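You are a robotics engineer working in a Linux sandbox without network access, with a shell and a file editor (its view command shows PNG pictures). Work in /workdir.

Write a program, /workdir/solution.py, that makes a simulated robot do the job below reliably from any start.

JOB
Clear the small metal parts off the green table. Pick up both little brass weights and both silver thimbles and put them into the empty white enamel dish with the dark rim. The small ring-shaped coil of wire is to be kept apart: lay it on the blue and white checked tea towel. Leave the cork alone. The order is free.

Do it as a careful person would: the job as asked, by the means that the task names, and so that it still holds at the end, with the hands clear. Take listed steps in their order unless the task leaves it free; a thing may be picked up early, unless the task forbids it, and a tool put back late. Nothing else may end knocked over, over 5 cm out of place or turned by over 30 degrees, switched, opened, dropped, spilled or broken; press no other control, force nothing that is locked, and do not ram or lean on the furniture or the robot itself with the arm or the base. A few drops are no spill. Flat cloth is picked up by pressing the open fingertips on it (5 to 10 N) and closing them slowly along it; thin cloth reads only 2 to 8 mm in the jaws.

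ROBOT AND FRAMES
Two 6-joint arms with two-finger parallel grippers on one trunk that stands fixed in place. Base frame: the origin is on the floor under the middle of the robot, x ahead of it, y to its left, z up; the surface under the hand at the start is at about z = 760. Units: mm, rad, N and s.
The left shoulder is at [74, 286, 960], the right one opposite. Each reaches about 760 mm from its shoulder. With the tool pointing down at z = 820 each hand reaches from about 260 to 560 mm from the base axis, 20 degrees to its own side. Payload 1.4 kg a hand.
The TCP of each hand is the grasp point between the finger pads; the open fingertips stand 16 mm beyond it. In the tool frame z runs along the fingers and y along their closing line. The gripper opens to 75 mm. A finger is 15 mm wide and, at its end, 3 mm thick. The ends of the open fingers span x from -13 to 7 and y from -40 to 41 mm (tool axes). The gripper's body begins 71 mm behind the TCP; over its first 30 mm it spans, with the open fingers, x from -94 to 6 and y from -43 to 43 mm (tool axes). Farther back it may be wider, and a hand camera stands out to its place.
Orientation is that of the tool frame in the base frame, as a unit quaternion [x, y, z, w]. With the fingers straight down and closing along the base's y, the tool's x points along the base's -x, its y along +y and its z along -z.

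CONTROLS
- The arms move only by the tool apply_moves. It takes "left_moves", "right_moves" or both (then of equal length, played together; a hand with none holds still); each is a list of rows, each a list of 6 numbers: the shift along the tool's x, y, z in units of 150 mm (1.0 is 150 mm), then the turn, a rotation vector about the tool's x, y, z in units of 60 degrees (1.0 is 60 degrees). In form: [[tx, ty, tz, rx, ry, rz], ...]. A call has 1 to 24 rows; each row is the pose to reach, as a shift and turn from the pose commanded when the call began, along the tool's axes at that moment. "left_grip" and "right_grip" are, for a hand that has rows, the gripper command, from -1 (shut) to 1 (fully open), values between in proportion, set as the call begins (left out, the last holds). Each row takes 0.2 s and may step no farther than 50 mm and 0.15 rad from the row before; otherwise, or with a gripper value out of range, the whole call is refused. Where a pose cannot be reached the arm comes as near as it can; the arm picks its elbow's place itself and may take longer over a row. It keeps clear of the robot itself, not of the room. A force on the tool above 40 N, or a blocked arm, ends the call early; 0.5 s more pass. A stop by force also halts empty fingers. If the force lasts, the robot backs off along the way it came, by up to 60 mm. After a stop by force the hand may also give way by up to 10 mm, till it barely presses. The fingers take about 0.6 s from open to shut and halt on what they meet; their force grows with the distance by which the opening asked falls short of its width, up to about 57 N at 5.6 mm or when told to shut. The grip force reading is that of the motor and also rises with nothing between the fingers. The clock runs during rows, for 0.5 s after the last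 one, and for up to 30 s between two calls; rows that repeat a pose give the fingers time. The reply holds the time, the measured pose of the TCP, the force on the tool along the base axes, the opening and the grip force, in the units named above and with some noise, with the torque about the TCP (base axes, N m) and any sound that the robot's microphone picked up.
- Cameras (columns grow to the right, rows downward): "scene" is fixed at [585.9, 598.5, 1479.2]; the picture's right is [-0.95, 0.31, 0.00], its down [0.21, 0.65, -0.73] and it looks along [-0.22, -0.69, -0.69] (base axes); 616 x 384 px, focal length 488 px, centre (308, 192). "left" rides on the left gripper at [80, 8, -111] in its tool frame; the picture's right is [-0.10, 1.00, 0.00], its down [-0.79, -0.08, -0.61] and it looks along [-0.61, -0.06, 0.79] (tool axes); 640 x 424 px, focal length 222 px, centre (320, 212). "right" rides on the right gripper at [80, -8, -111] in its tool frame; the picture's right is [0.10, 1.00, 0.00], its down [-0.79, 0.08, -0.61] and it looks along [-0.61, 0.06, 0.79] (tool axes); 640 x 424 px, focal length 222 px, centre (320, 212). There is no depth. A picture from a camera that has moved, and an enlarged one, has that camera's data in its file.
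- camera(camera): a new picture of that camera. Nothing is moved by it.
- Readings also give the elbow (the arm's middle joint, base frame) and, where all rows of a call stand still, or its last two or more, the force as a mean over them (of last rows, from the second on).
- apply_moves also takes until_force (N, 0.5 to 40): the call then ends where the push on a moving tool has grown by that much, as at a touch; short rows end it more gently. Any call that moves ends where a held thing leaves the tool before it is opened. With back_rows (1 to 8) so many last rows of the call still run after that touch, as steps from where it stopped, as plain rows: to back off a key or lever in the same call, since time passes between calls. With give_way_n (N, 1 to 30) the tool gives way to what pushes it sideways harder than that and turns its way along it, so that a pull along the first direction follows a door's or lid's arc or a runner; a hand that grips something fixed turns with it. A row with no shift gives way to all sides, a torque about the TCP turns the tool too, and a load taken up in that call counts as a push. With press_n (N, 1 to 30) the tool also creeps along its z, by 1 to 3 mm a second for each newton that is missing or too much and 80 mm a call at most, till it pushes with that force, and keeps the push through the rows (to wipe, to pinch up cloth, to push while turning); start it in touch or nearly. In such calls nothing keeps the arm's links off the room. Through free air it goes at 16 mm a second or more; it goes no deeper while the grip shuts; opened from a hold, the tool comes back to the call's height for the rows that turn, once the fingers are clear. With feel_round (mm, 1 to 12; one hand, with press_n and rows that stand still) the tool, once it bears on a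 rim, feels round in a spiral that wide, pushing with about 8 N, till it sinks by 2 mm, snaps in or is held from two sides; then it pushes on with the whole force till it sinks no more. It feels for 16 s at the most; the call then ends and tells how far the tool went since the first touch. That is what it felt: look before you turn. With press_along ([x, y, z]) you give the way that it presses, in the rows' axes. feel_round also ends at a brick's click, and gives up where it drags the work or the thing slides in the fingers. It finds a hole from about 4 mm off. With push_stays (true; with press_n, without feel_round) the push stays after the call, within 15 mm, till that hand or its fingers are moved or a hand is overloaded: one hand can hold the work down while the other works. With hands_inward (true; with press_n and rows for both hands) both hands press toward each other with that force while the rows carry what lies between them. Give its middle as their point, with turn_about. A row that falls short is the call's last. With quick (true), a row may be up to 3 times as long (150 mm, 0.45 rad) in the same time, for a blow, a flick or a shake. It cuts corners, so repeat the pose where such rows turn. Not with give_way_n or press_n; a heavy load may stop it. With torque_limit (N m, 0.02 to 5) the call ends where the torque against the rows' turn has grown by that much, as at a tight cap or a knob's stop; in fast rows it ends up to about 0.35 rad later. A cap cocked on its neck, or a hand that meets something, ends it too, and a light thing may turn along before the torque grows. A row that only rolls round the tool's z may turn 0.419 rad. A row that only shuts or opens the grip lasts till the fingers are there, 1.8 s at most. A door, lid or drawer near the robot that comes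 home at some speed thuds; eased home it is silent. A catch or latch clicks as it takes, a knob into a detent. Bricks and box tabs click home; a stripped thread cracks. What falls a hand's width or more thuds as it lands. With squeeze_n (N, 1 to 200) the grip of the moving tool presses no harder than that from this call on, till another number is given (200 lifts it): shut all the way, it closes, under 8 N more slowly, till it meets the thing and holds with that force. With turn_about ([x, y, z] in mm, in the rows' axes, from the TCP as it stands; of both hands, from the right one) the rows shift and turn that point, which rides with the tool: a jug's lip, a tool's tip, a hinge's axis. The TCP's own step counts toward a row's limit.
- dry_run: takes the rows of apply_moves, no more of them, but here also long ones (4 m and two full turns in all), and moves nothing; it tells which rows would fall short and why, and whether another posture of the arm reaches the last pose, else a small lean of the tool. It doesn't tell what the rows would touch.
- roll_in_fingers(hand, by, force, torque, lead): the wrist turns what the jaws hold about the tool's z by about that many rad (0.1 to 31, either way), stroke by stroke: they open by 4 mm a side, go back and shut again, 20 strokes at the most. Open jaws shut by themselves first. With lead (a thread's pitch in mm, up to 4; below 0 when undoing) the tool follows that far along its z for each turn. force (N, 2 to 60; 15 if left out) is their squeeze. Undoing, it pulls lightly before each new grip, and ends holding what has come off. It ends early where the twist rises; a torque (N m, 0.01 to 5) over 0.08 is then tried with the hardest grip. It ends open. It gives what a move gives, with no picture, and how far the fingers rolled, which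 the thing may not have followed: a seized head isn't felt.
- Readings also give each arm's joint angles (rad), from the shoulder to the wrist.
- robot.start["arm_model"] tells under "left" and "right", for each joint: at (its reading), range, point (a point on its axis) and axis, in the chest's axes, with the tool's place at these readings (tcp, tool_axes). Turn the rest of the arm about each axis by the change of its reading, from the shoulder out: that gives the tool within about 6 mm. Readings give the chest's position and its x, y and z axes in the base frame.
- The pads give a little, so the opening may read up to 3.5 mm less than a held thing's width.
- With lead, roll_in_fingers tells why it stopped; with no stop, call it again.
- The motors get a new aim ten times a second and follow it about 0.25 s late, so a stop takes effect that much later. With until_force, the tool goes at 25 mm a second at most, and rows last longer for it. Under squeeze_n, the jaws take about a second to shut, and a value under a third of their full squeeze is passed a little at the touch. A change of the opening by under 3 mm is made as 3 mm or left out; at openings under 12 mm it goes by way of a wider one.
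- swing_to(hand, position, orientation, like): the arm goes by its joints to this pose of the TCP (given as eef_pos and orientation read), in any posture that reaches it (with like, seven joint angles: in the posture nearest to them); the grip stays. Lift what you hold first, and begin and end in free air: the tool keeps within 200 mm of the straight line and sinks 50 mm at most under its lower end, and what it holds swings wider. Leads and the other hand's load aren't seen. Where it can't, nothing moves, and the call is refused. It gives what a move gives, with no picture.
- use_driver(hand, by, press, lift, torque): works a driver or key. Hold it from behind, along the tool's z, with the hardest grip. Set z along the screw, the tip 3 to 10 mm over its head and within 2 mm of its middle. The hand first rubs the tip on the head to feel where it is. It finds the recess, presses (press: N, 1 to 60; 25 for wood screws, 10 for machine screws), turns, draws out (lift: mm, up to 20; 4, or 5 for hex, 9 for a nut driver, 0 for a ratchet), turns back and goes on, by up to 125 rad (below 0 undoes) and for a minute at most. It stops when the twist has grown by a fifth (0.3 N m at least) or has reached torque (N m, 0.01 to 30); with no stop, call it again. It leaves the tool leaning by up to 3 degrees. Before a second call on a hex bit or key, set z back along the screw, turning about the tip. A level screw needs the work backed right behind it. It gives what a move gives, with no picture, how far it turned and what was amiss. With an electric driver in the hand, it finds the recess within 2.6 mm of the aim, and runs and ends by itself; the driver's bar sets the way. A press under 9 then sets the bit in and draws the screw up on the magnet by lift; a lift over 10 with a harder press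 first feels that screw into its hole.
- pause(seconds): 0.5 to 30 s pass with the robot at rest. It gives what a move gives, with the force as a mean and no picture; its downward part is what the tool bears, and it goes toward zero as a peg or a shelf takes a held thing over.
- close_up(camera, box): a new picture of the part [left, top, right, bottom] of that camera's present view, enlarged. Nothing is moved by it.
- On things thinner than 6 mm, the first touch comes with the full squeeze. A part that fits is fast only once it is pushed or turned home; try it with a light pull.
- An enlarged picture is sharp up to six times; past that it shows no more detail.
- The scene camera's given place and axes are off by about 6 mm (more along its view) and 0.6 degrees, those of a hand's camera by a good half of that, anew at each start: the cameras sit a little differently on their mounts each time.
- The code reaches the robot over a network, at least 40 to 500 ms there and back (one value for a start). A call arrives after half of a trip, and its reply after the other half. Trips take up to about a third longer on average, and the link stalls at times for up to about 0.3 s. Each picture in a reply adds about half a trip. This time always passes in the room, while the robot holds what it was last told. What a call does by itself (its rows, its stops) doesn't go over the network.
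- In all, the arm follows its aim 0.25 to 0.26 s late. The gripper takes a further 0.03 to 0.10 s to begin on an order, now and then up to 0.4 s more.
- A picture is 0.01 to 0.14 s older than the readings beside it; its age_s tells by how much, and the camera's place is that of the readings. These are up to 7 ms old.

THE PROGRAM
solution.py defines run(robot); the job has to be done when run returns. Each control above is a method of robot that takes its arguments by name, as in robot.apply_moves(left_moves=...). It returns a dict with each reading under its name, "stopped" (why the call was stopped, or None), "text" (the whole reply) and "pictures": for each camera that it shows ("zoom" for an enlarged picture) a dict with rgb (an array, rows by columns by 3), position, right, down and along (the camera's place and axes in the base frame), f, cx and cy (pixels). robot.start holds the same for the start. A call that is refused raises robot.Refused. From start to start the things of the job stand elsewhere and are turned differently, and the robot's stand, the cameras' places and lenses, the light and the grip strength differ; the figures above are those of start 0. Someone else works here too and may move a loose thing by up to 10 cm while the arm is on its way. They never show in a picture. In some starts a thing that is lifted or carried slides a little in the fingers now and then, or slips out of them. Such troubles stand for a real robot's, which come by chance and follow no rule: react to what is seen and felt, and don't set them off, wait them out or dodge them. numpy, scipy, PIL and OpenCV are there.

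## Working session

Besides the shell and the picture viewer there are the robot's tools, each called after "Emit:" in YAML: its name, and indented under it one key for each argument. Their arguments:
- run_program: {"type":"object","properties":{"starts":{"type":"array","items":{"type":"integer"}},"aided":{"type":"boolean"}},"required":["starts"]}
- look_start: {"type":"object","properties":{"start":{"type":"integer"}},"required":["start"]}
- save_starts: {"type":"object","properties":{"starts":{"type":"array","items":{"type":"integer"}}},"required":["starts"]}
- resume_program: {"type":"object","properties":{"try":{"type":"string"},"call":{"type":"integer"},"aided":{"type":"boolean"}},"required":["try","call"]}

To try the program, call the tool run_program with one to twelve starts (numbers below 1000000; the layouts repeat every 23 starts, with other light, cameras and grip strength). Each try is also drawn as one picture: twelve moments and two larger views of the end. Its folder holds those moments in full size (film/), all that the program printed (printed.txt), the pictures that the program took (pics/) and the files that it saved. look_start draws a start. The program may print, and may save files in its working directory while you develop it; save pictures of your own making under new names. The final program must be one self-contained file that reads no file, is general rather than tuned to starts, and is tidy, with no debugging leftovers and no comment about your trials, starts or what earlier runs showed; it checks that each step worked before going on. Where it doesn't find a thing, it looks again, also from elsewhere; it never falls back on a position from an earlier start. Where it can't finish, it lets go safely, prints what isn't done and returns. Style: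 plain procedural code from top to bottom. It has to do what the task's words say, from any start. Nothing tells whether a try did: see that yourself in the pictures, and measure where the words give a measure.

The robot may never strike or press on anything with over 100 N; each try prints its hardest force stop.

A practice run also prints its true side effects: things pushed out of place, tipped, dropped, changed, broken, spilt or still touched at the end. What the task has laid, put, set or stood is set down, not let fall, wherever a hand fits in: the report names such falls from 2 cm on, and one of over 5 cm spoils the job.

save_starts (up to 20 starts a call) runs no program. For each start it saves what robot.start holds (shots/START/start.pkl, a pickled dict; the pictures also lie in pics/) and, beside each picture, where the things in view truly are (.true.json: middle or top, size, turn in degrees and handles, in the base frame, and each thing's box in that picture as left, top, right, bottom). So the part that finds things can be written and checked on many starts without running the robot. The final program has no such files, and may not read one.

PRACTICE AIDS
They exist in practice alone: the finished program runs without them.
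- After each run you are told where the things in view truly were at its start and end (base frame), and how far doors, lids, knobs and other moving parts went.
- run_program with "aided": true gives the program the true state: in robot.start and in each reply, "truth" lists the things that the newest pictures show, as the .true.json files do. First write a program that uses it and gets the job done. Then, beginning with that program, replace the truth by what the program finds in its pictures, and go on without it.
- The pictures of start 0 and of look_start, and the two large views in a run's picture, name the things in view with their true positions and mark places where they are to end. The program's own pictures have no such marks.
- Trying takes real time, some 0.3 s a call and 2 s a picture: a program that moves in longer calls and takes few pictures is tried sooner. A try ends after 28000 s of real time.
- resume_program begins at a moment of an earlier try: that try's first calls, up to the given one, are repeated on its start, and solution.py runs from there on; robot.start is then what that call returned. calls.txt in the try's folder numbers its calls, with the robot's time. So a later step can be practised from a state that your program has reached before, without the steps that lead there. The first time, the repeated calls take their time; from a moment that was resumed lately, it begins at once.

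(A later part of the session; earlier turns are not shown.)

Emit:
run_program:
  starts: [2001,2502,3003,3504,4005,4506,5007,5508,6009,6510,7011,7512]

```text
start 2001: the program ran to its end; ended at 288 s after 233 calls; force stops 0; side effects: none; picture: runs/027_start2001/film.png
truly, at the start (base frame, mm): coil of wire middle [429.0, -62.0, 765.0], turned 122.0 degrees; tea towel middle [499.0, 209.0, 761.0], its own corners [[375.0, 445.0, 761.0], [326.0, 25.0, 761.0], [617.0, -18.0, 767.0], [668.0, 399.0, 761.0]], 100% lying open; thimble middle [409.0, -267.0, 770.0], turned -179.0 degrees; nut dish middle [610.0, -140.0, 781.0], turned 93.0 degrees; thimble middle [588.0, -246.0, 770.0], turned -88.0 degrees; fifty gram weight middle [382.0, -162.0, 773.0], turned -3.0 degrees; twenty gram weight middle [394.0, -214.0, 770.0], turned -139.0 degrees; coffee cup middle [575.0, -459.0, 790.0], turned -120.0 degrees; saucer middle [580.0, -450.0, 769.0], turned -103.0 degrees
truly, at the end (base frame, mm): coil of wire middle [422.0, 104.0, 765.0], turned 137.0 degrees; tea towel middle [499.0, 209.0, 761.0], its own corners [[375.0, 445.0, 761.0], [326.0, 26.0, 761.0], [617.0, -20.0, 761.0], [668.0, 399.0, 761.0]], 100% lying open; thimble middle [600.0, -165.0, 774.0], turned -171.0 degrees; nut dish middle [607.0, -142.0, 781.0], turned 92.0 degrees; thimble middle [639.0, -155.0, 774.0], turned -141.0 degrees; fifty gram weight middle [626.0, -117.0, 777.0], turned 7.0 degrees; twenty gram weight middle [589.0, -126.0, 774.0], turned -135.0 degrees; coffee pot middle [728.0, -350.0, 810.0], turned -10.0 degrees; cork middle [780.0, -100.0, 777.0], turned -90.0 degrees; coffee pot middle [858.0, -220.0, 816.0], turned 10.0 degrees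; coffee cup middle [575.0, -459.0, 790.0], turned -120.0 degrees; saucer middle [580.0, -450.0, 769.0], turned -103.0 degrees

start 2502: the program ran to its end; ended at 289 s after 232 calls; force stops 0; side effects: none; picture: runs/027_start2502/film.png
truly, at the start (base frame, mm): coil of wire middle [438.0, -69.0, 765.0], turned 128.0 degrees; tea towel middle [499.0, 209.0, 761.0], its own corners [[375.0, 445.0, 761.0], [326.0, 25.0, 761.0], [617.0, -18.0, 767.0], [668.0, 399.0, 761.0]], 100% lying open; thimble middle [329.0, -57.0, 770.0], turned -103.0 degrees; nut dish middle [595.0, -134.0, 781.0], turned -174.0 degrees; thimble middle [417.0, -215.0, 770.0], turned -166.0 degrees; fifty gram weight middle [297.0, 5.0, 773.0], turned 150.0 degrees; twenty gram weight middle [376.0, -222.0, 770.0], turned -57.0 degrees; coffee cup middle [575.0, -459.0, 790.0], turned -120.0 degrees; saucer middle [580.0, -450.0, 769.0], turned -103.0 degrees; coffee pot middle [728.0, -350.0, 810.0], turned -10.0 degrees
truly, at the end (base frame, mm): coil of wire middle [421.0, 103.0, 765.0], turned 148.0 degrees; tea towel middle [498.0, 210.0, 761.0], its own corners [[375.0, 445.0, 761.0], [322.0, 30.0, 761.0], [613.0, -19.0, 761.0], [668.0, 399.0, 761.0]], 100% lying open; thimble middle [607.0, -111.0, 774.0], turned -128.0 degrees; nut dish middle [593.0, -134.0, 781.0], turned -175.0 degrees; thimble middle [587.0, -155.0, 774.0], turned -164.0 degrees; fifty gram weight middle [617.0, -146.0, 777.0], turned 109.0 degrees; twenty gram weight middle [575.0, -117.0, 774.0], turned -50.0 degrees; coffee pot middle [728.0, -350.0, 810.0], turned -10.0 degrees; cork middle [780.0, -100.0, 777.0], turned -90.0 degrees; coffee pot middle [858.0,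 -220.0, 816.0], turned 10.0 degrees; coffee cup middle [575.0, -459.0, 790.0], turned -120.0 degrees; saucer middle [580.0, -450.0, 769.0], turned -103.0 degrees

start 3003: the program ran to its end; ended at 293 s after 246 calls; force stops 0; side effects: none; picture: runs/027_start3003/film.png
truly, at the start (base frame, mm): coil of wire middle [411.0, -212.0, 765.0], turned 40.0 degrees; tea towel middle [449.0, 159.0, 761.0], its own corners [[325.0, 395.0, 761.0], [276.0, -25.0, 761.0], [567.0, -68.0, 767.0], [618.0, 349.0, 761.0]], 100% lying open; thimble middle [273.0, -161.0, 770.0], turned 150.0 degrees; nut dish middle [590.0, -182.0, 781.0], turned -68.0 degrees; thimble middle [309.0, -292.0, 770.0], turned -167.0 degrees; fifty gram weight middle [334.0, -173.0, 773.0], turned 158.0 degrees; twenty gram weight middle [363.0, -314.0, 770.0], turned -103.0 degrees; coffee cup middle [525.0, -509.0, 790.0], turned -120.0 degrees; saucer middle [530.0, -500.0, 769.0], turned -103.0 degrees; coffee pot middle [678.0, -400.0, 810.0], turned -10.0 degrees; coffee cup middle [525.0, -649.0, 790.0], turned -120.0 degrees; saucer middle [530.0, -640.0, 769.0], turned -98.0 degrees
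truly, at the end (base frame, mm): coil of wire middle [364.0, 45.0, 765.0], turned 76.0 degrees; tea towel middle [449.0, 159.0, 761.0], its own corners [[325.0, 395.0, 761.0], [274.0, -23.0, 761.0], [566.0, -70.0, 761.0], [618.0, 349.0, 761.0]], 100% lying open; thimble middle [582.0, -205.0, 774.0], turned 127.0 degrees; nut dish middle [588.0, -183.0, 781.0], turned -67.0 degrees; thimble middle [569.0, -167.0, 774.0], turned -156.0 degrees; fifty gram weight middle [615.0, -197.0, 777.0], turned 144.0 degrees; twenty gram weight middle [601.0, -160.0, 774.0], turned -86.0 degrees; cork middle [730.0, -150.0, 777.0], turned -90.0 degrees; coffee pot middle [678.0, -400.0, 810.0], turned -10.0 degrees; coffee pot middle [808.0, -270.0, 816.0], turned 10.0 degrees; coffee cup middle [525.0, -509.0, 790.0], turned -120.0 degrees; saucer middle [530.0, -500.0, 769.0], turned -103.0 degrees

start 3504: the program ran to its end; ended at 361 s after 231 calls; force stops 0; side effects: none; picture: runs/027_start3504/film.png
truly, at the start (base frame, mm): coil of wire middle [454.0, -140.0, 765.0], turned 17.0 degrees; tea towel middle [499.0, 159.0, 761.0], its own corners [[375.0, 395.0, 761.0], [326.0, -25.0, 761.0], [617.0, -68.0, 767.0], [668.0, 349.0, 761.0]], 100% lying open; thimble middle [400.0, -199.0, 770.0], turned -96.0 degrees; nut dish middle [609.0, -235.0, 781.0], turned 167.0 degrees; thimble middle [420.0, -316.0, 770.0], turned 134.0 degrees; fifty gram weight middle [294.0, -214.0, 773.0], turned -146.0 degrees; twenty gram weight middle [313.0, -147.0, 770.0], turned 159.0 degrees; coffee cup middle [575.0, -508.0, 790.0], turned -120.0 degrees; saucer middle [580.0, -500.0, 769.0], turned -103.0 degrees
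truly, at the end (base frame, mm): coil of wire middle [417.0, 49.0, 765.0], turned 35.0 degrees; tea towel middle [498.0, 160.0, 761.0], its own corners [[375.0, 395.0, 761.0], [322.0, -18.0, 761.0], [612.0, -69.0, 761.0], [668.0, 349.0, 761.0]], 100% lying open; thimble middle [618.0, -218.0, 774.0], turned -102.0 degrees; nut dish middle [608.0, -238.0, 781.0], turned 168.0 degrees; thimble middle [624.0, -251.0, 774.0], turned 146.0 degrees; fifty gram weight middle [591.0, -223.0, 777.0], turned -159.0 degrees; twenty gram weight middle [599.0, -259.0, 774.0], turned 133.0 degrees; coffee pot middle [728.0, -400.0, 810.0], turned -10.0 degrees; cork middle [780.0, -150.0, 777.0], turned -90.0 degrees; coffee pot middle [858.0, -270.0, 816.0], turned 10.0 degrees; coffee cup middle [575.0, -508.0, 790.0], turned -120.0 degrees; saucer middle [580.0, -500.0, 769.0], turned -103.0 degrees; coffee cup middle [575.0, -648.0, 790.0], turned -120.0 degrees; saucer middle [580.0, -640.0, 769.0], turned -98.0 degrees

start 4005: the program ran to its end; ended at 333 s after 246 calls; force stops 0; side effects: none; picture: runs/027_start4005/film.png
truly, at the start (base frame, mm): coil of wire middle [369.0, -116.0, 765.0], turned -119.0 degrees; tea towel middle [499.0, 159.0, 761.0], its own corners [[375.0, 395.0, 761.0], [326.0, -25.0, 761.0], [617.0, -68.0, 767.0], [668.0, 349.0, 761.0]], 100% lying open; thimble middle [420.0, -268.0, 770.0], turned 156.0 degrees; nut dish middle [634.0, -194.0, 781.0], turned 67.0 degrees; thimble middle [494.0, -275.0, 770.0], turned 42.0 degrees; fifty gram weight middle [261.0, -217.0, 773.0], turned -102.0 degrees; twenty gram weight middle [391.0, -357.0, 770.0], turned 4.0 degrees; coffee cup middle [575.0, -508.0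, 790.0], turned -120.0 degrees
truly, at the end (base frame, mm): coil of wire middle [420.0, 53.0, 765.0], turned -107.0 degrees; tea towel middle [498.0, 160.0, 761.0], its own corners [[375.0, 395.0, 761.0], [321.0, -18.0, 761.0], [612.0, -69.0, 761.0], [668.0, 349.0, 761.0]], 100% lying open; thimble middle [652.0, -171.0, 774.0], turned 164.0 degrees; nut dish middle [634.0, -196.0, 781.0], turned 66.0 degrees; thimble middle [659.0, -209.0, 774.0], turned 47.0 degrees; fifty gram weight middle [621.0, -182.0, 777.0], turned -143.0 degrees; twenty gram weight middle [625.0, -215.0, 774.0], turned 23.0 degrees; coffee pot middle [728.0, -400.0, 810.0], turned -10.0 degrees; cork middle [780.0, -150.0, 777.0], turned -90.0 degrees; coffee pot middle [858.0, -270.0, 816.0], turned 10.0 degrees; coffee cup middle [575.0, -508.0, 790.0], turned -120.0 degrees; saucer middle [580.0, -500.0, 769.0], turned -103.0 degrees

start 4506: the program ran to its end; ended at 331 s after 236 calls; force stops 0; side effects: none; picture: runs/027_start4506/film.png
truly, at the start (base frame, mm): coil of wire middle [421.0, -136.0, 765.0], turned -37.0 degrees; tea towel middle [499.0, 159.0, 761.0], its own corners [[375.0, 395.0, 761.0], [326.0, -25.0, 761.0], [617.0, -68.0, 767.0], [668.0, 349.0, 761.0]], 100% lying open; thimble middle [280.0, -151.0, 770.0], turned 6.0 degrees; nut dish middle [636.0, -206.0, 781.0], turned 91.0 degrees; thimble middle [394.0, -314.0, 770.0], turned 101.0 degrees; fifty gram weight middle [288.0, -93.0, 773.0], turned -58.0 degrees; twenty gram weight middle [366.0, -237.0, 770.0], turned -19.0 degrees; coffee cup middle [575.0, -509.0, 790.0], turned -120.0 degrees; saucer middle [580.0, -500.0, 769.0], turned -103.0 degrees
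truly, at the end (base frame, mm): coil of wire middle [419.0, 54.0, 765.0], turned -19.0 degrees; tea towel middle [498.0, 160.0, 761.0], its own corners [[375.0, 395.0, 761.0], [321.0, -19.0, 761.0], [612.0, -69.0, 761.0], [668.0, 349.0, 761.0]], 100% lying open; thimble middle [623.0, -191.0, 774.0], turned -22.0 degrees; nut dish middle [634.0, -207.0, 781.0], turned 92.0 degrees; thimble middle [659.0, -220.0, 774.0], turned 108.0 degrees; fifty gram weight middle [656.0, -184.0, 777.0], turned -89.0 degrees; twenty gram weight middle [627.0, -230.0, 774.0], turned -20.0 degrees; coffee pot middle [728.0, -400.0, 810.0], turned -10.0 degrees; cork middle [780.0, -150.0, 777.0], turned -90.0 degrees; coffee pot middle [858.0, -270.0, 816.0], turned 10.0 degrees; coffee cup middle [575.0, -509.0, 790.0], turned -120.0 degrees; saucer middle [580.0, -500.0, 769.0], turned -103.0 degrees; coffee cup middle [575.0, -649.0, 790.0], turned -120.0 degrees

start 5007: the program ran to its end; ended at 315 s after 249 calls; force stops 0; side effects: none; picture: runs/027_start5007/film.png
truly, at the start (base frame, mm): coil of wire middle [373.0, -83.0, 765.0], turned -129.0 degrees; tea towel middle [449.0, 209.0, 761.0], its own corners [[325.0, 445.0, 761.0], [276.0, 25.0, 761.0], [567.0, -18.0, 767.0], [618.0, 399.0, 761.0]], 100% lying open; thimble middle [262.0, -139.0, 770.0], turned 176.0 degrees; nut dish middle [580.0, -163.0, 781.0], turned 54.0 degrees; thimble middle [447.0, -138.0, 770.0], turned -42.0 degrees; fifty gram weight middle [252.0, -193.0, 773.0], turned -27.0 degrees; twenty gram weight middle [248.0, -99.0, 770.0], turned 168.0 degrees; coffee cup middle [525.0, -459.0, 790.0], turned -120.0 degrees; saucer middle [530.0, -450.0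, 769.0], turned -103.0 degrees; coffee pot middle [678.0, -350.0, 810.0], turned -10.0 degrees
truly, at the end (base frame, mm): coil of wire middle [402.0, 93.0, 765.0], turned -117.0 degrees; tea towel middle [448.0, 210.0, 761.0], its own corners [[325.0, 445.0, 761.0], [273.0, 30.0, 761.0], [562.0, -18.0, 761.0], [618.0, 399.0, 761.0]], 100% lying open; thimble middle [568.0, -187.0, 774.0], turned 130.0 degrees; nut dish middle [578.0, -163.0, 781.0], turned 53.0 degrees; thimble middle [595.0, -179.0, 774.0], turned -25.0 degrees; fifty gram weight middle [562.0, -150.0, 777.0], turned -61.0 degrees; twenty gram weight middle [588.0, -143.0, 774.0], turned 100.0 degrees; coffee pot middle [678.0, -350.0, 810.0], turned -10.0 degrees; cork middle [730.0, -100.0, 777.0], turned -90.0 degrees; coffee pot middle [808.0, -220.0, 816.0], turned 10.0 degrees; coffee cup middle [525.0, -459.0, 790.0], turned -120.0 degrees; saucer middle [530.0, -450.0, 769.0], turned -103.0 degrees; coffee cup middle [525.0, -599.0, 790.0], turned -120.0 degrees; saucer middle [530.0, -590.0, 769.0], turned -98.0 degrees

start 5508: the program ran to its end; ended at 341 s after 242 calls; force stops 0; side effects: none; picture: runs/027_start5508/film.png
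truly, at the start (base frame, mm): coil of wire middle [375.0, -132.0, 765.0], turned -176.0 degrees; tea towel middle [449.0, 209.0, 761.0], its own corners [[325.0, 445.0, 761.0], [276.0, 25.0, 761.0], [567.0, -18.0, 767.0], [618.0, 399.0, 761.0]], 100% lying open; thimble middle [240.0, -108.0, 770.0], turned 15.0 degrees; nut dish middle [602.0, -205.0, 781.0], turned -177.0 degrees; thimble middle [420.0, -288.0, 770.0], turned -66.0 degrees; fifty gram weight middle [310.0, -186.0, 773.0], turned -138.0 degrees; twenty gram weight middle [339.0, -35.0, 770.0], turned 66.0 degrees; coffee cup middle [525.0, -459.0, 790.0], turned -120.0 degrees; saucer middle [530.0, -450.0, 769.0], turned -103.0 degrees; coffee pot middle [678.0, -350.0, 810.0], turned -10.0 degrees
truly, at the end (base frame, mm): coil of wire middle [368.0, 104.0, 765.0], turned -152.0 degrees; tea towel middle [448.0, 210.0, 761.0], its own corners [[325.0, 445.0, 761.0], [272.0, 32.0, 761.0], [563.0, -19.0, 761.0], [618.0, 399.0, 761.0]], 100% lying open; thimble middle [587.0, -191.0, 774.0], turned -33.0 degrees; nut dish middle [602.0, -208.0, 781.0], turned -175.0 degrees; thimble middle [619.0, -183.0, 774.0], turned -53.0 degrees; fifty gram weight middle [597.0, -229.0, 777.0], turned -152.0 degrees; twenty gram weight middle [629.0, -222.0, 774.0], turned 36.0 degrees; coffee pot middle [678.0, -350.0, 810.0], turned -10.0 degrees; coffee pot middle [808.0, -220.0, 816.0], turned 10.0 degrees; cork middle [730.0, -100.0, 777.0], turned -90.0 degrees; coffee cup middle [525.0, -459.0, 790.0], turned -120.0 degrees; saucer middle [530.0, -450.0, 769.0], turned -103.0 degrees; coffee cup middle [525.0, -599.0, 790.0], turned -120.0 degrees; saucer middle [530.0, -590.0, 769.0], turned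 -98.0 degrees

start 6009: the program ran to its end; ended at 329 s after 259 calls; force stops 0; side effects: none; picture: runs/027_start6009/film.png
truly, at the start (base frame, mm): coil of wire middle [425.0, -70.0, 765.0], turned -9.0 degrees; tea towel middle [499.0, 209.0, 761.0], its own corners [[375.0, 445.0, 761.0], [326.0, 25.0, 761.0], [617.0, -18.0, 767.0], [668.0, 399.0, 761.0]], 100% lying open; thimble middle [345.0, -287.0, 770.0], turned -141.0 degrees; nut dish middle [652.0, -112.0, 781.0], turned 83.0 degrees; thimble middle [580.0, -253.0, 770.0], turned 90.0 degrees; fifty gram weight middle [277.0, -3.0, 773.0], turned 4.0 degrees; twenty gram weight middle [400.0, -270.0, 770.0], turned -153.0 degrees; coffee cup middle [575.0, -459.0, 790.0], turned -120.0 degrees; saucer middle [580.0, -450.0, 769.0], turned -103.0 degrees; coffee pot middle [728.0, -350.0, 810.0], turned -10.0 degrees
truly, at the end (base frame, mm): coil of wire middle [426.0, 108.0, 765.0], turned 7.0 degrees; tea towel middle [499.0, 210.0, 761.0], its own corners [[375.0, 445.0, 761.0], [324.0, 28.0, 761.0], [615.0, -19.0, 761.0], [668.0, 399.0, 761.0]], 100% lying open; thimble middle [654.0, -134.0, 774.0], turned -148.0 degrees; nut dish middle [649.0, -113.0, 781.0], turned 83.0 degrees; thimble middle [677.0, -127.0, 774.0], turned 99.0 degrees; fifty gram weight middle [670.0, -87.0, 777.0], turned -27.0 degrees; twenty gram weight middle [663.0, -109.0, 774.0], turned -146.0 degrees; cork middle [780.0, -100.0, 777.0], turned -90.0 degrees; coffee pot middle [728.0, -350.0, 810.0], turned -10.0 degrees; coffee pot middle [858.0, -220.0, 816.0], turned 10.0 degrees; coffee cup middle [575.0, -459.0, 790.0], turned -120.0 degrees; saucer middle [580.0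, -450.0, 769.0], turned -103.0 degrees

start 6510: the program ran to its end; ended at 332 s after 239 calls; force stops 0; side effects: none; picture: runs/027_start6510/film.png
truly, at the start (base frame, mm): coil of wire middle [362.0, -89.0, 765.0], turned 80.0 degrees; tea towel middle [449.0, 209.0, 761.0], its own corners [[325.0, 445.0, 761.0], [276.0, 25.0, 761.0], [567.0, -18.0, 767.0], [618.0, 399.0, 761.0]], 100% lying open; thimble middle [270.0, -276.0, 770.0], turned 39.0 degrees; nut dish middle [580.0, -171.0, 781.0], turned -5.0 degrees; thimble middle [388.0, -261.0, 770.0], turned -46.0 degrees; fifty gram weight middle [299.0, -72.0, 773.0], turned -95.0 degrees; twenty gram weight middle [349.0, -212.0, 770.0], turned 134.0 degrees; coffee cup middle [525.0, -458.0, 790.0], turned -120.0 degrees; saucer middle [530.0, -450.0, 769.0], turned -103.0 degrees; coffee pot middle [678.0, -350.0, 810.0], turned -10.0 degrees; coffee cup middle [525.0, -598.0, 790.0], turned -120.0 degrees
truly, at the end (base frame, mm): coil of wire middle [374.0, 102.0, 765.0], turned 97.0 degrees; tea towel middle [449.0, 209.0, 761.0], its own corners [[325.0, 445.0, 761.0], [275.0, 26.0, 761.0], [567.0, -20.0, 761.0], [618.0, 399.0, 761.0]], 100% lying open; thimble middle [558.0, -153.0, 774.0], turned 19.0 degrees; nut dish middle [578.0, -168.0, 781.0], turned -4.0 degrees; thimble middle [588.0, -146.0, 774.0], turned -42.0 degrees; fifty gram weight middle [598.0, -184.0, 777.0], turned -67.0 degrees; twenty gram weight middle [569.0, -190.0, 774.0], turned 129.0 degrees; coffee pot middle [678.0, -350.0, 810.0], turned -10.0 degrees; cork middle [730.0, -100.0, 777.0], turned -90.0 degrees; coffee pot middle [808.0, -220.0, 816.0], turned 10.0 degrees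; coffee cup middle [525.0, -458.0, 790.0], turned -120.0 degrees; saucer middle [530.0, -450.0, 769.0], turned -103.0 degrees; coffee cup middle [525.0, -598.0, 790.0], turned -120.0 degrees; saucer middle [530.0, -590.0, 769.0], turned -98.0 degrees

start 7011: the program ran to its end; ended at 376 s after 236 calls; force stops 0; side effects: none; picture: runs/027_start7011/film.png
truly, at the start (base frame, mm): coil of wire middle [433.0, -93.0, 765.0], turned 26.0 degrees; tea towel middle [499.0, 209.0, 761.0], its own corners [[375.0, 445.0, 761.0], [326.0, 25.0, 761.0], [617.0, -18.0, 767.0], [668.0, 399.0, 761.0]], 100% lying open; thimble middle [357.0, -170.0, 770.0], turned 80.0 degrees; nut dish middle [628.0, -180.0, 781.0], turned -18.0 degrees; thimble middle [483.0, -209.0, 770.0], turned 33.0 degrees; fifty gram weight middle [295.0, -94.0, 773.0], turned 152.0 degrees; twenty gram weight middle [268.0, -170.0, 770.0], turned -172.0 degrees
truly, at the end (base frame, mm): coil of wire middle [419.0, 103.0, 765.0], turned 44.0 degrees; tea towel middle [499.0, 210.0, 761.0], its own corners [[375.0, 445.0, 761.0], [325.0, 30.0, 761.0], [615.0, -20.0, 761.0], [668.0, 399.0, 761.0]], 100% lying open; thimble middle [648.0, -158.0, 774.0], turned 66.0 degrees; nut dish middle [627.0, -181.0, 781.0], turned -19.0 degrees; thimble middle [657.0, -195.0, 774.0], turned 32.0 degrees; fifty gram weight middle [641.0, -179.0, 777.0], turned 126.0 degrees; twenty gram weight middle [623.0, -202.0, 774.0], turned 163.0 degrees; coffee pot middle [728.0, -350.0, 810.0], turned -10.0 degrees; cork middle [780.0, -100.0, 777.0], turned -90.0 degrees; coffee pot middle [858.0, -220.0, 816.0], turned 10.0 degrees; coffee cup middle [575.0, -459.0, 790.0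], turned -120.0 degrees; saucer middle [580.0, -450.0, 769.0], turned -103.0 degrees; coffee cup middle [575.0, -599.0, 790.0], turned -120.0 degrees; saucer middle [580.0, -590.0, 769.0], turned -98.0 degrees

start 7512: the program ran to its end; ended at 414 s after 267 calls; force stops 0; side effects: none; picture: runs/027_start7512/film.png
truly, at the start (base frame, mm): coil of wire middle [457.0, -152.0, 765.0], turned 77.0 degrees; tea towel middle [499.0, 159.0, 761.0], its own corners [[375.0, 395.0, 761.0], [326.0, -25.0, 761.0], [617.0, -68.0, 767.0], [668.0, 349.0, 761.0]], 100% lying open; thimble middle [328.0, -261.0, 770.0], turned 51.0 degrees; nut dish middle [603.0, -164.0, 781.0], turned -100.0 degrees; thimble middle [402.0, -346.0, 770.0], turned -142.0 degrees; fifty gram weight middle [355.0, -143.0, 773.0], turned 105.0 degrees; twenty gram weight middle [466.0, -225.0, 770.0], turned 74.0 degrees; coffee cup middle [575.0, -509.0, 790.0], turned -120.0 degrees
truly, at the end (base frame, mm): coil of wire middle [431.0, 47.0, 765.0], turned 114.0 degrees; tea towel middle [498.0, 160.0, 761.0], its own corners [[375.0, 395.0, 761.0], [322.0, -19.0, 761.0], [612.0, -69.0, 761.0], [668.0, 349.0, 761.0]], 100% lying open; thimble middle [585.0, -145.0, 774.0], turned 20.0 degrees; nut dish middle [601.0, -159.0, 781.0], turned -103.0 degrees; thimble middle [615.0, -137.0, 774.0], turned -122.0 degrees; fifty gram weight middle [592.0, -181.0, 777.0], turned 85.0 degrees; twenty gram weight middle [623.0, -174.0, 774.0], turned 115.0 degrees; cork middle [780.0, -150.0, 777.0], turned -90.0 degrees; coffee pot middle [728.0, -400.0, 810.0], turned -10.0 degrees; coffee pot middle [858.0, -270.0, 816.0], turned 10.0 degrees; coffee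 cup middle [575.0, -509.0, 790.0], turned -120.0 degrees; saucer middle [580.0, -500.0, 769.0], turned -103.0 degrees
```

```bash
cd /workdir && for d in runs/027_*; do echo "$d: [$(cat $d/printed.txt | head -5)] $(ls $d/pics | grep -c png) pics, pauses $(grep -c pause $d/calls.txt)"; done; ls runs/027_start7512/pics | grep png | sed 's/.png//; s/_zoom/z/; s/_right/R/' | tr '\n' ' '; python - <<'EOF'
import cv2, numpy as np, glob, os
ims=[]
for s in (2001,2502,3003,3504,4005,4506,5007,5508,6009,6510,7011,7512):
    f=sorted(glob.glob(f'runs/027_start{s}/film/*.png'))[-1]
    ims.append(cv2.putText(cv2.resize(cv2.imread(f),(480,300)),str(s),(5,290),0,0.7,(0,255,255),2))
cv2.imwrite('my/s2.png',np.vstack([np.hstack(ims[i:i+4]) for i in (0,4,8)]))
def row(d, ns): return np.hstack([cv2.putText(cv2.resize(cv2.imread(glob.glob(f'runs/{d}/pics/{n}_*.png')[0]),(320,212)),d[-3:]+':'+n,(5,18),0,0.6,(0,255,255),2) for n in ns.split()])
cv2.imwrite('my/s1.png',np.vstack([row('025_start101','017 089 137 142 252'),row('025_start105','016 073 078 089 098'),
  row('025_start108','016 091 096 100 260'),row('026_start113','014 069 074 078 226')]))
EOF
```

```text
runs/027_start2001: [] 57 pics, pauses 0
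runs/027_start2502: [] 56 pics, pauses 0
runs/027_start3003: [] 57 pics, pauses 0
runs/027_start3504: [] 57 pics, pauses 0
runs/027_start4005: [] 55 pics, pauses 0
runs/027_start4506: [] 54 pics, pauses 0
runs/027_start5007: [] 58 pics, pauses 0
runs/027_start5508: [] 56 pics, pauses 0
runs/027_start6009: [] 58 pics, pauses 0
runs/027_start6510: [] 56 pics, pauses 0
runs/027_start7011: [] 57 pics, pauses 0
runs/027_start7512: [] 60 pics, pauses 0
000_left 000R 000_scene 005z 006R 007R 008z 009z 014R 015z 016z 019R 020z 022z 026R 027z 034z 045z 058z 068R 081R 082z 085z 090z 102z 111R 127R 129z 133z 138z 149z 159R 175R 176z 181z 185z 189z 198z 209z 218R 234R 235z 240R 241z 246z 256z 267z 274R 287z 290R 291z 292z 295R 296z 297z 300R 301z 302z 305R 306z 
```

View /workdir/my/s2.png

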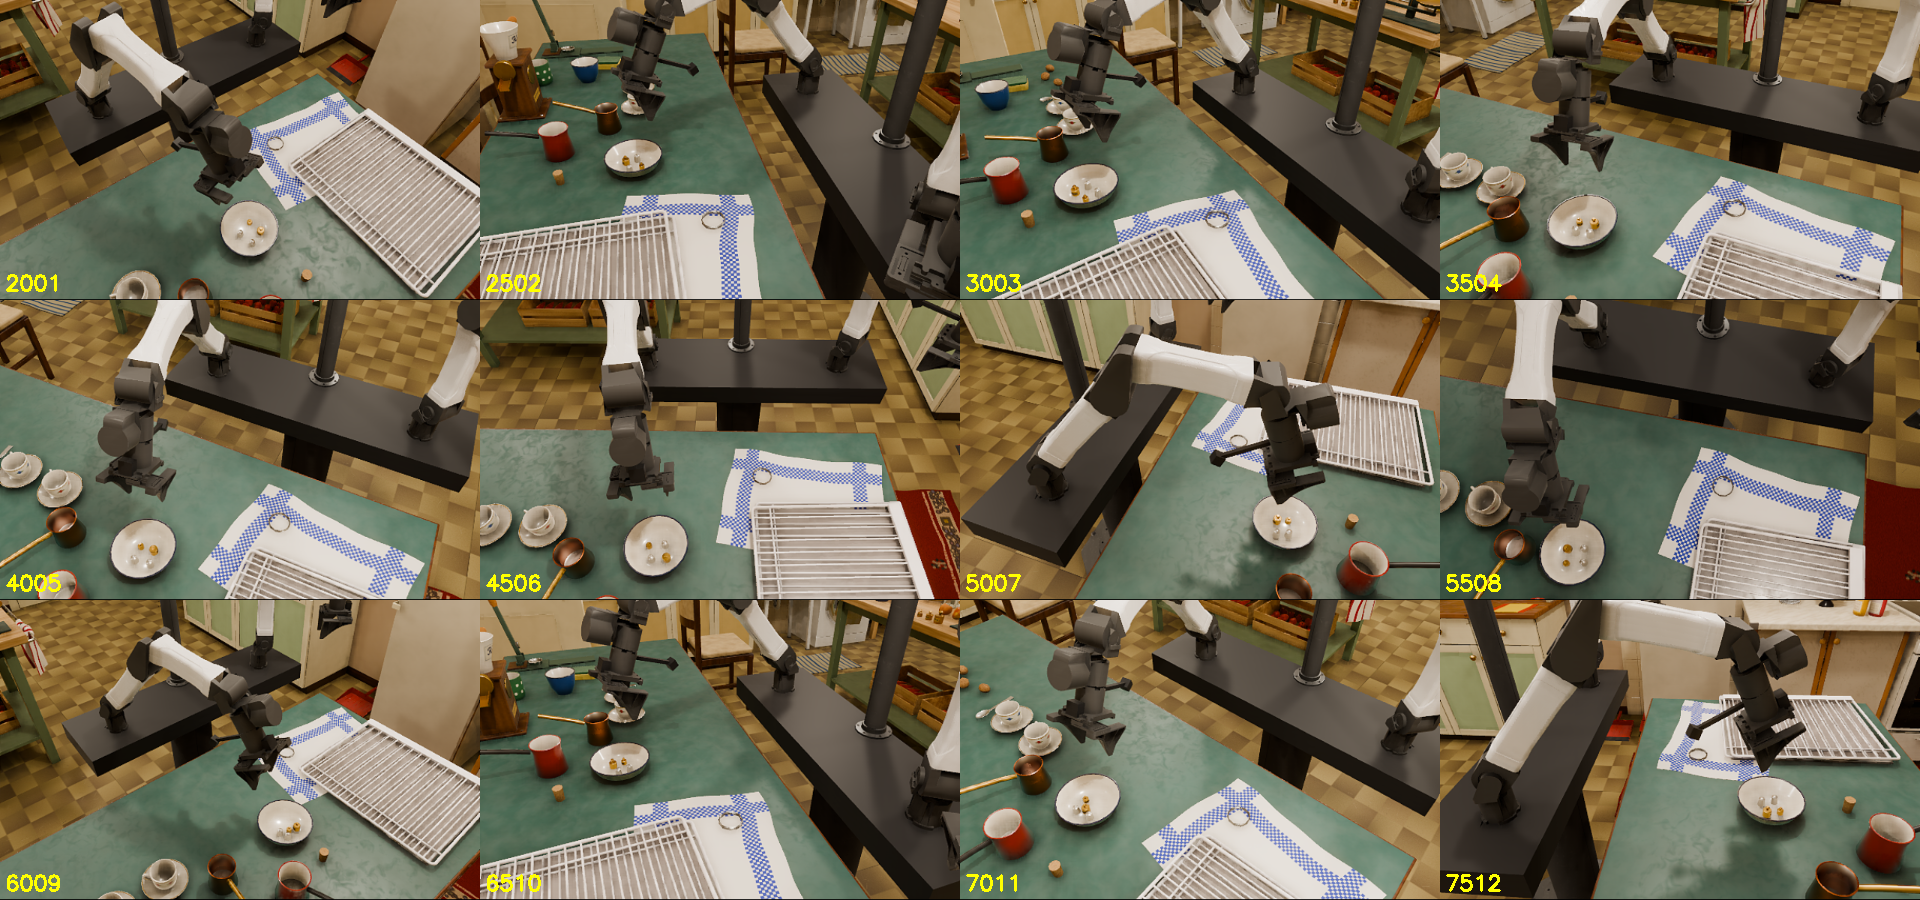

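View /workdir/my/s1.png

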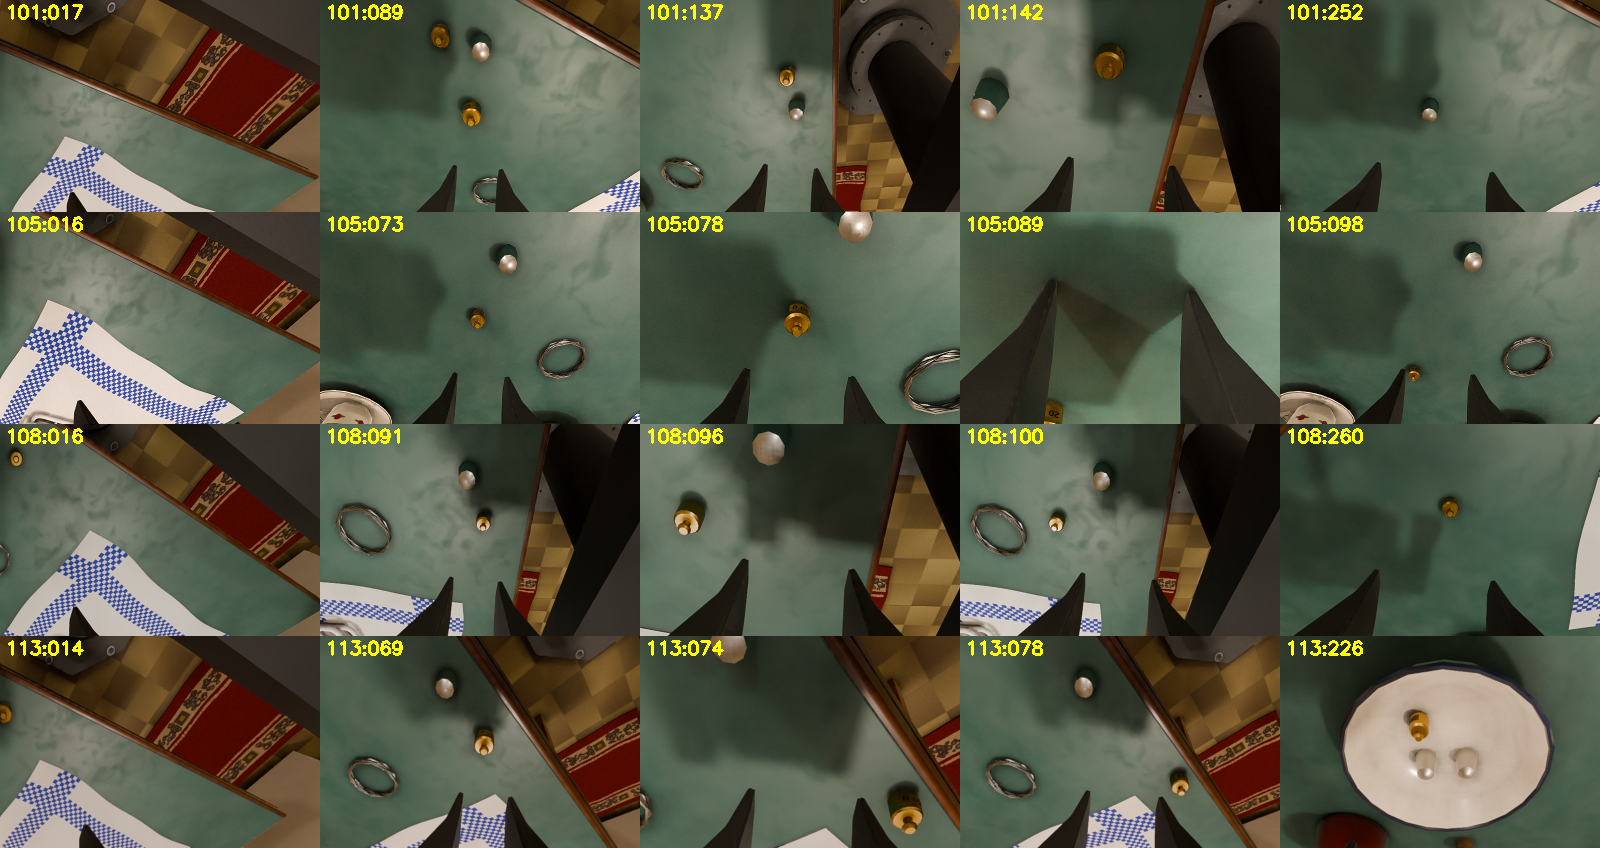

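```bash
cd /workdir && md5sum solution.py main.py runs/025_start100/solution.py runs/027_start7512/solution.py; grep -nE "open\(|print\(|truth|pickle|^import|^from" solution.py; grep -nE "#" solution.py | grep -v -- "-----"
```

```text
e78e2b6c07f0b5a5e40020d44d87426b  solution.py
e78e2b6c07f0b5a5e40020d44d87426b  main.py
e78e2b6c07f0b5a5e40020d44d87426b  runs/025_start100/solution.py
e78e2b6c07f0b5a5e40020d44d87426b  runs/027_start7512/solution.py
7:import cv2
8:import numpy as np
9:from scipy.optimize import least_squares
10:from scipy.spatial.transform import Rotation
940:        print("The robot refused a move:", refusal)
946:        print("Not done:", gap)
16:# Round things as pieces, each with the (radius, height) of its lower and its upper end.
28:# Places in the dish, best first, as (away from the shoulder, to the left) from its middle.
31:# The right arm: its upright shoulder axis, and the outward tilt of the tool that a distance from it takes.
35:# The hand in tool axes: finger cross sections as (z, x of the sloping edge, thickness), and the camera's lower side.
44:# Poses as (position, yaw, tilt): parking places for the left hand, and lookouts for the right one.
210:    view["blue edges"] = edge_field(view, [2, 2, 2])  # the towel's checks hardly show in these
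511:        # At first the joints' friction has to be taken up, and a hand that stays behind is no sign of a touch.
717:            return on_table  # the dish's wall can hide a part; the grip then has to tell
```

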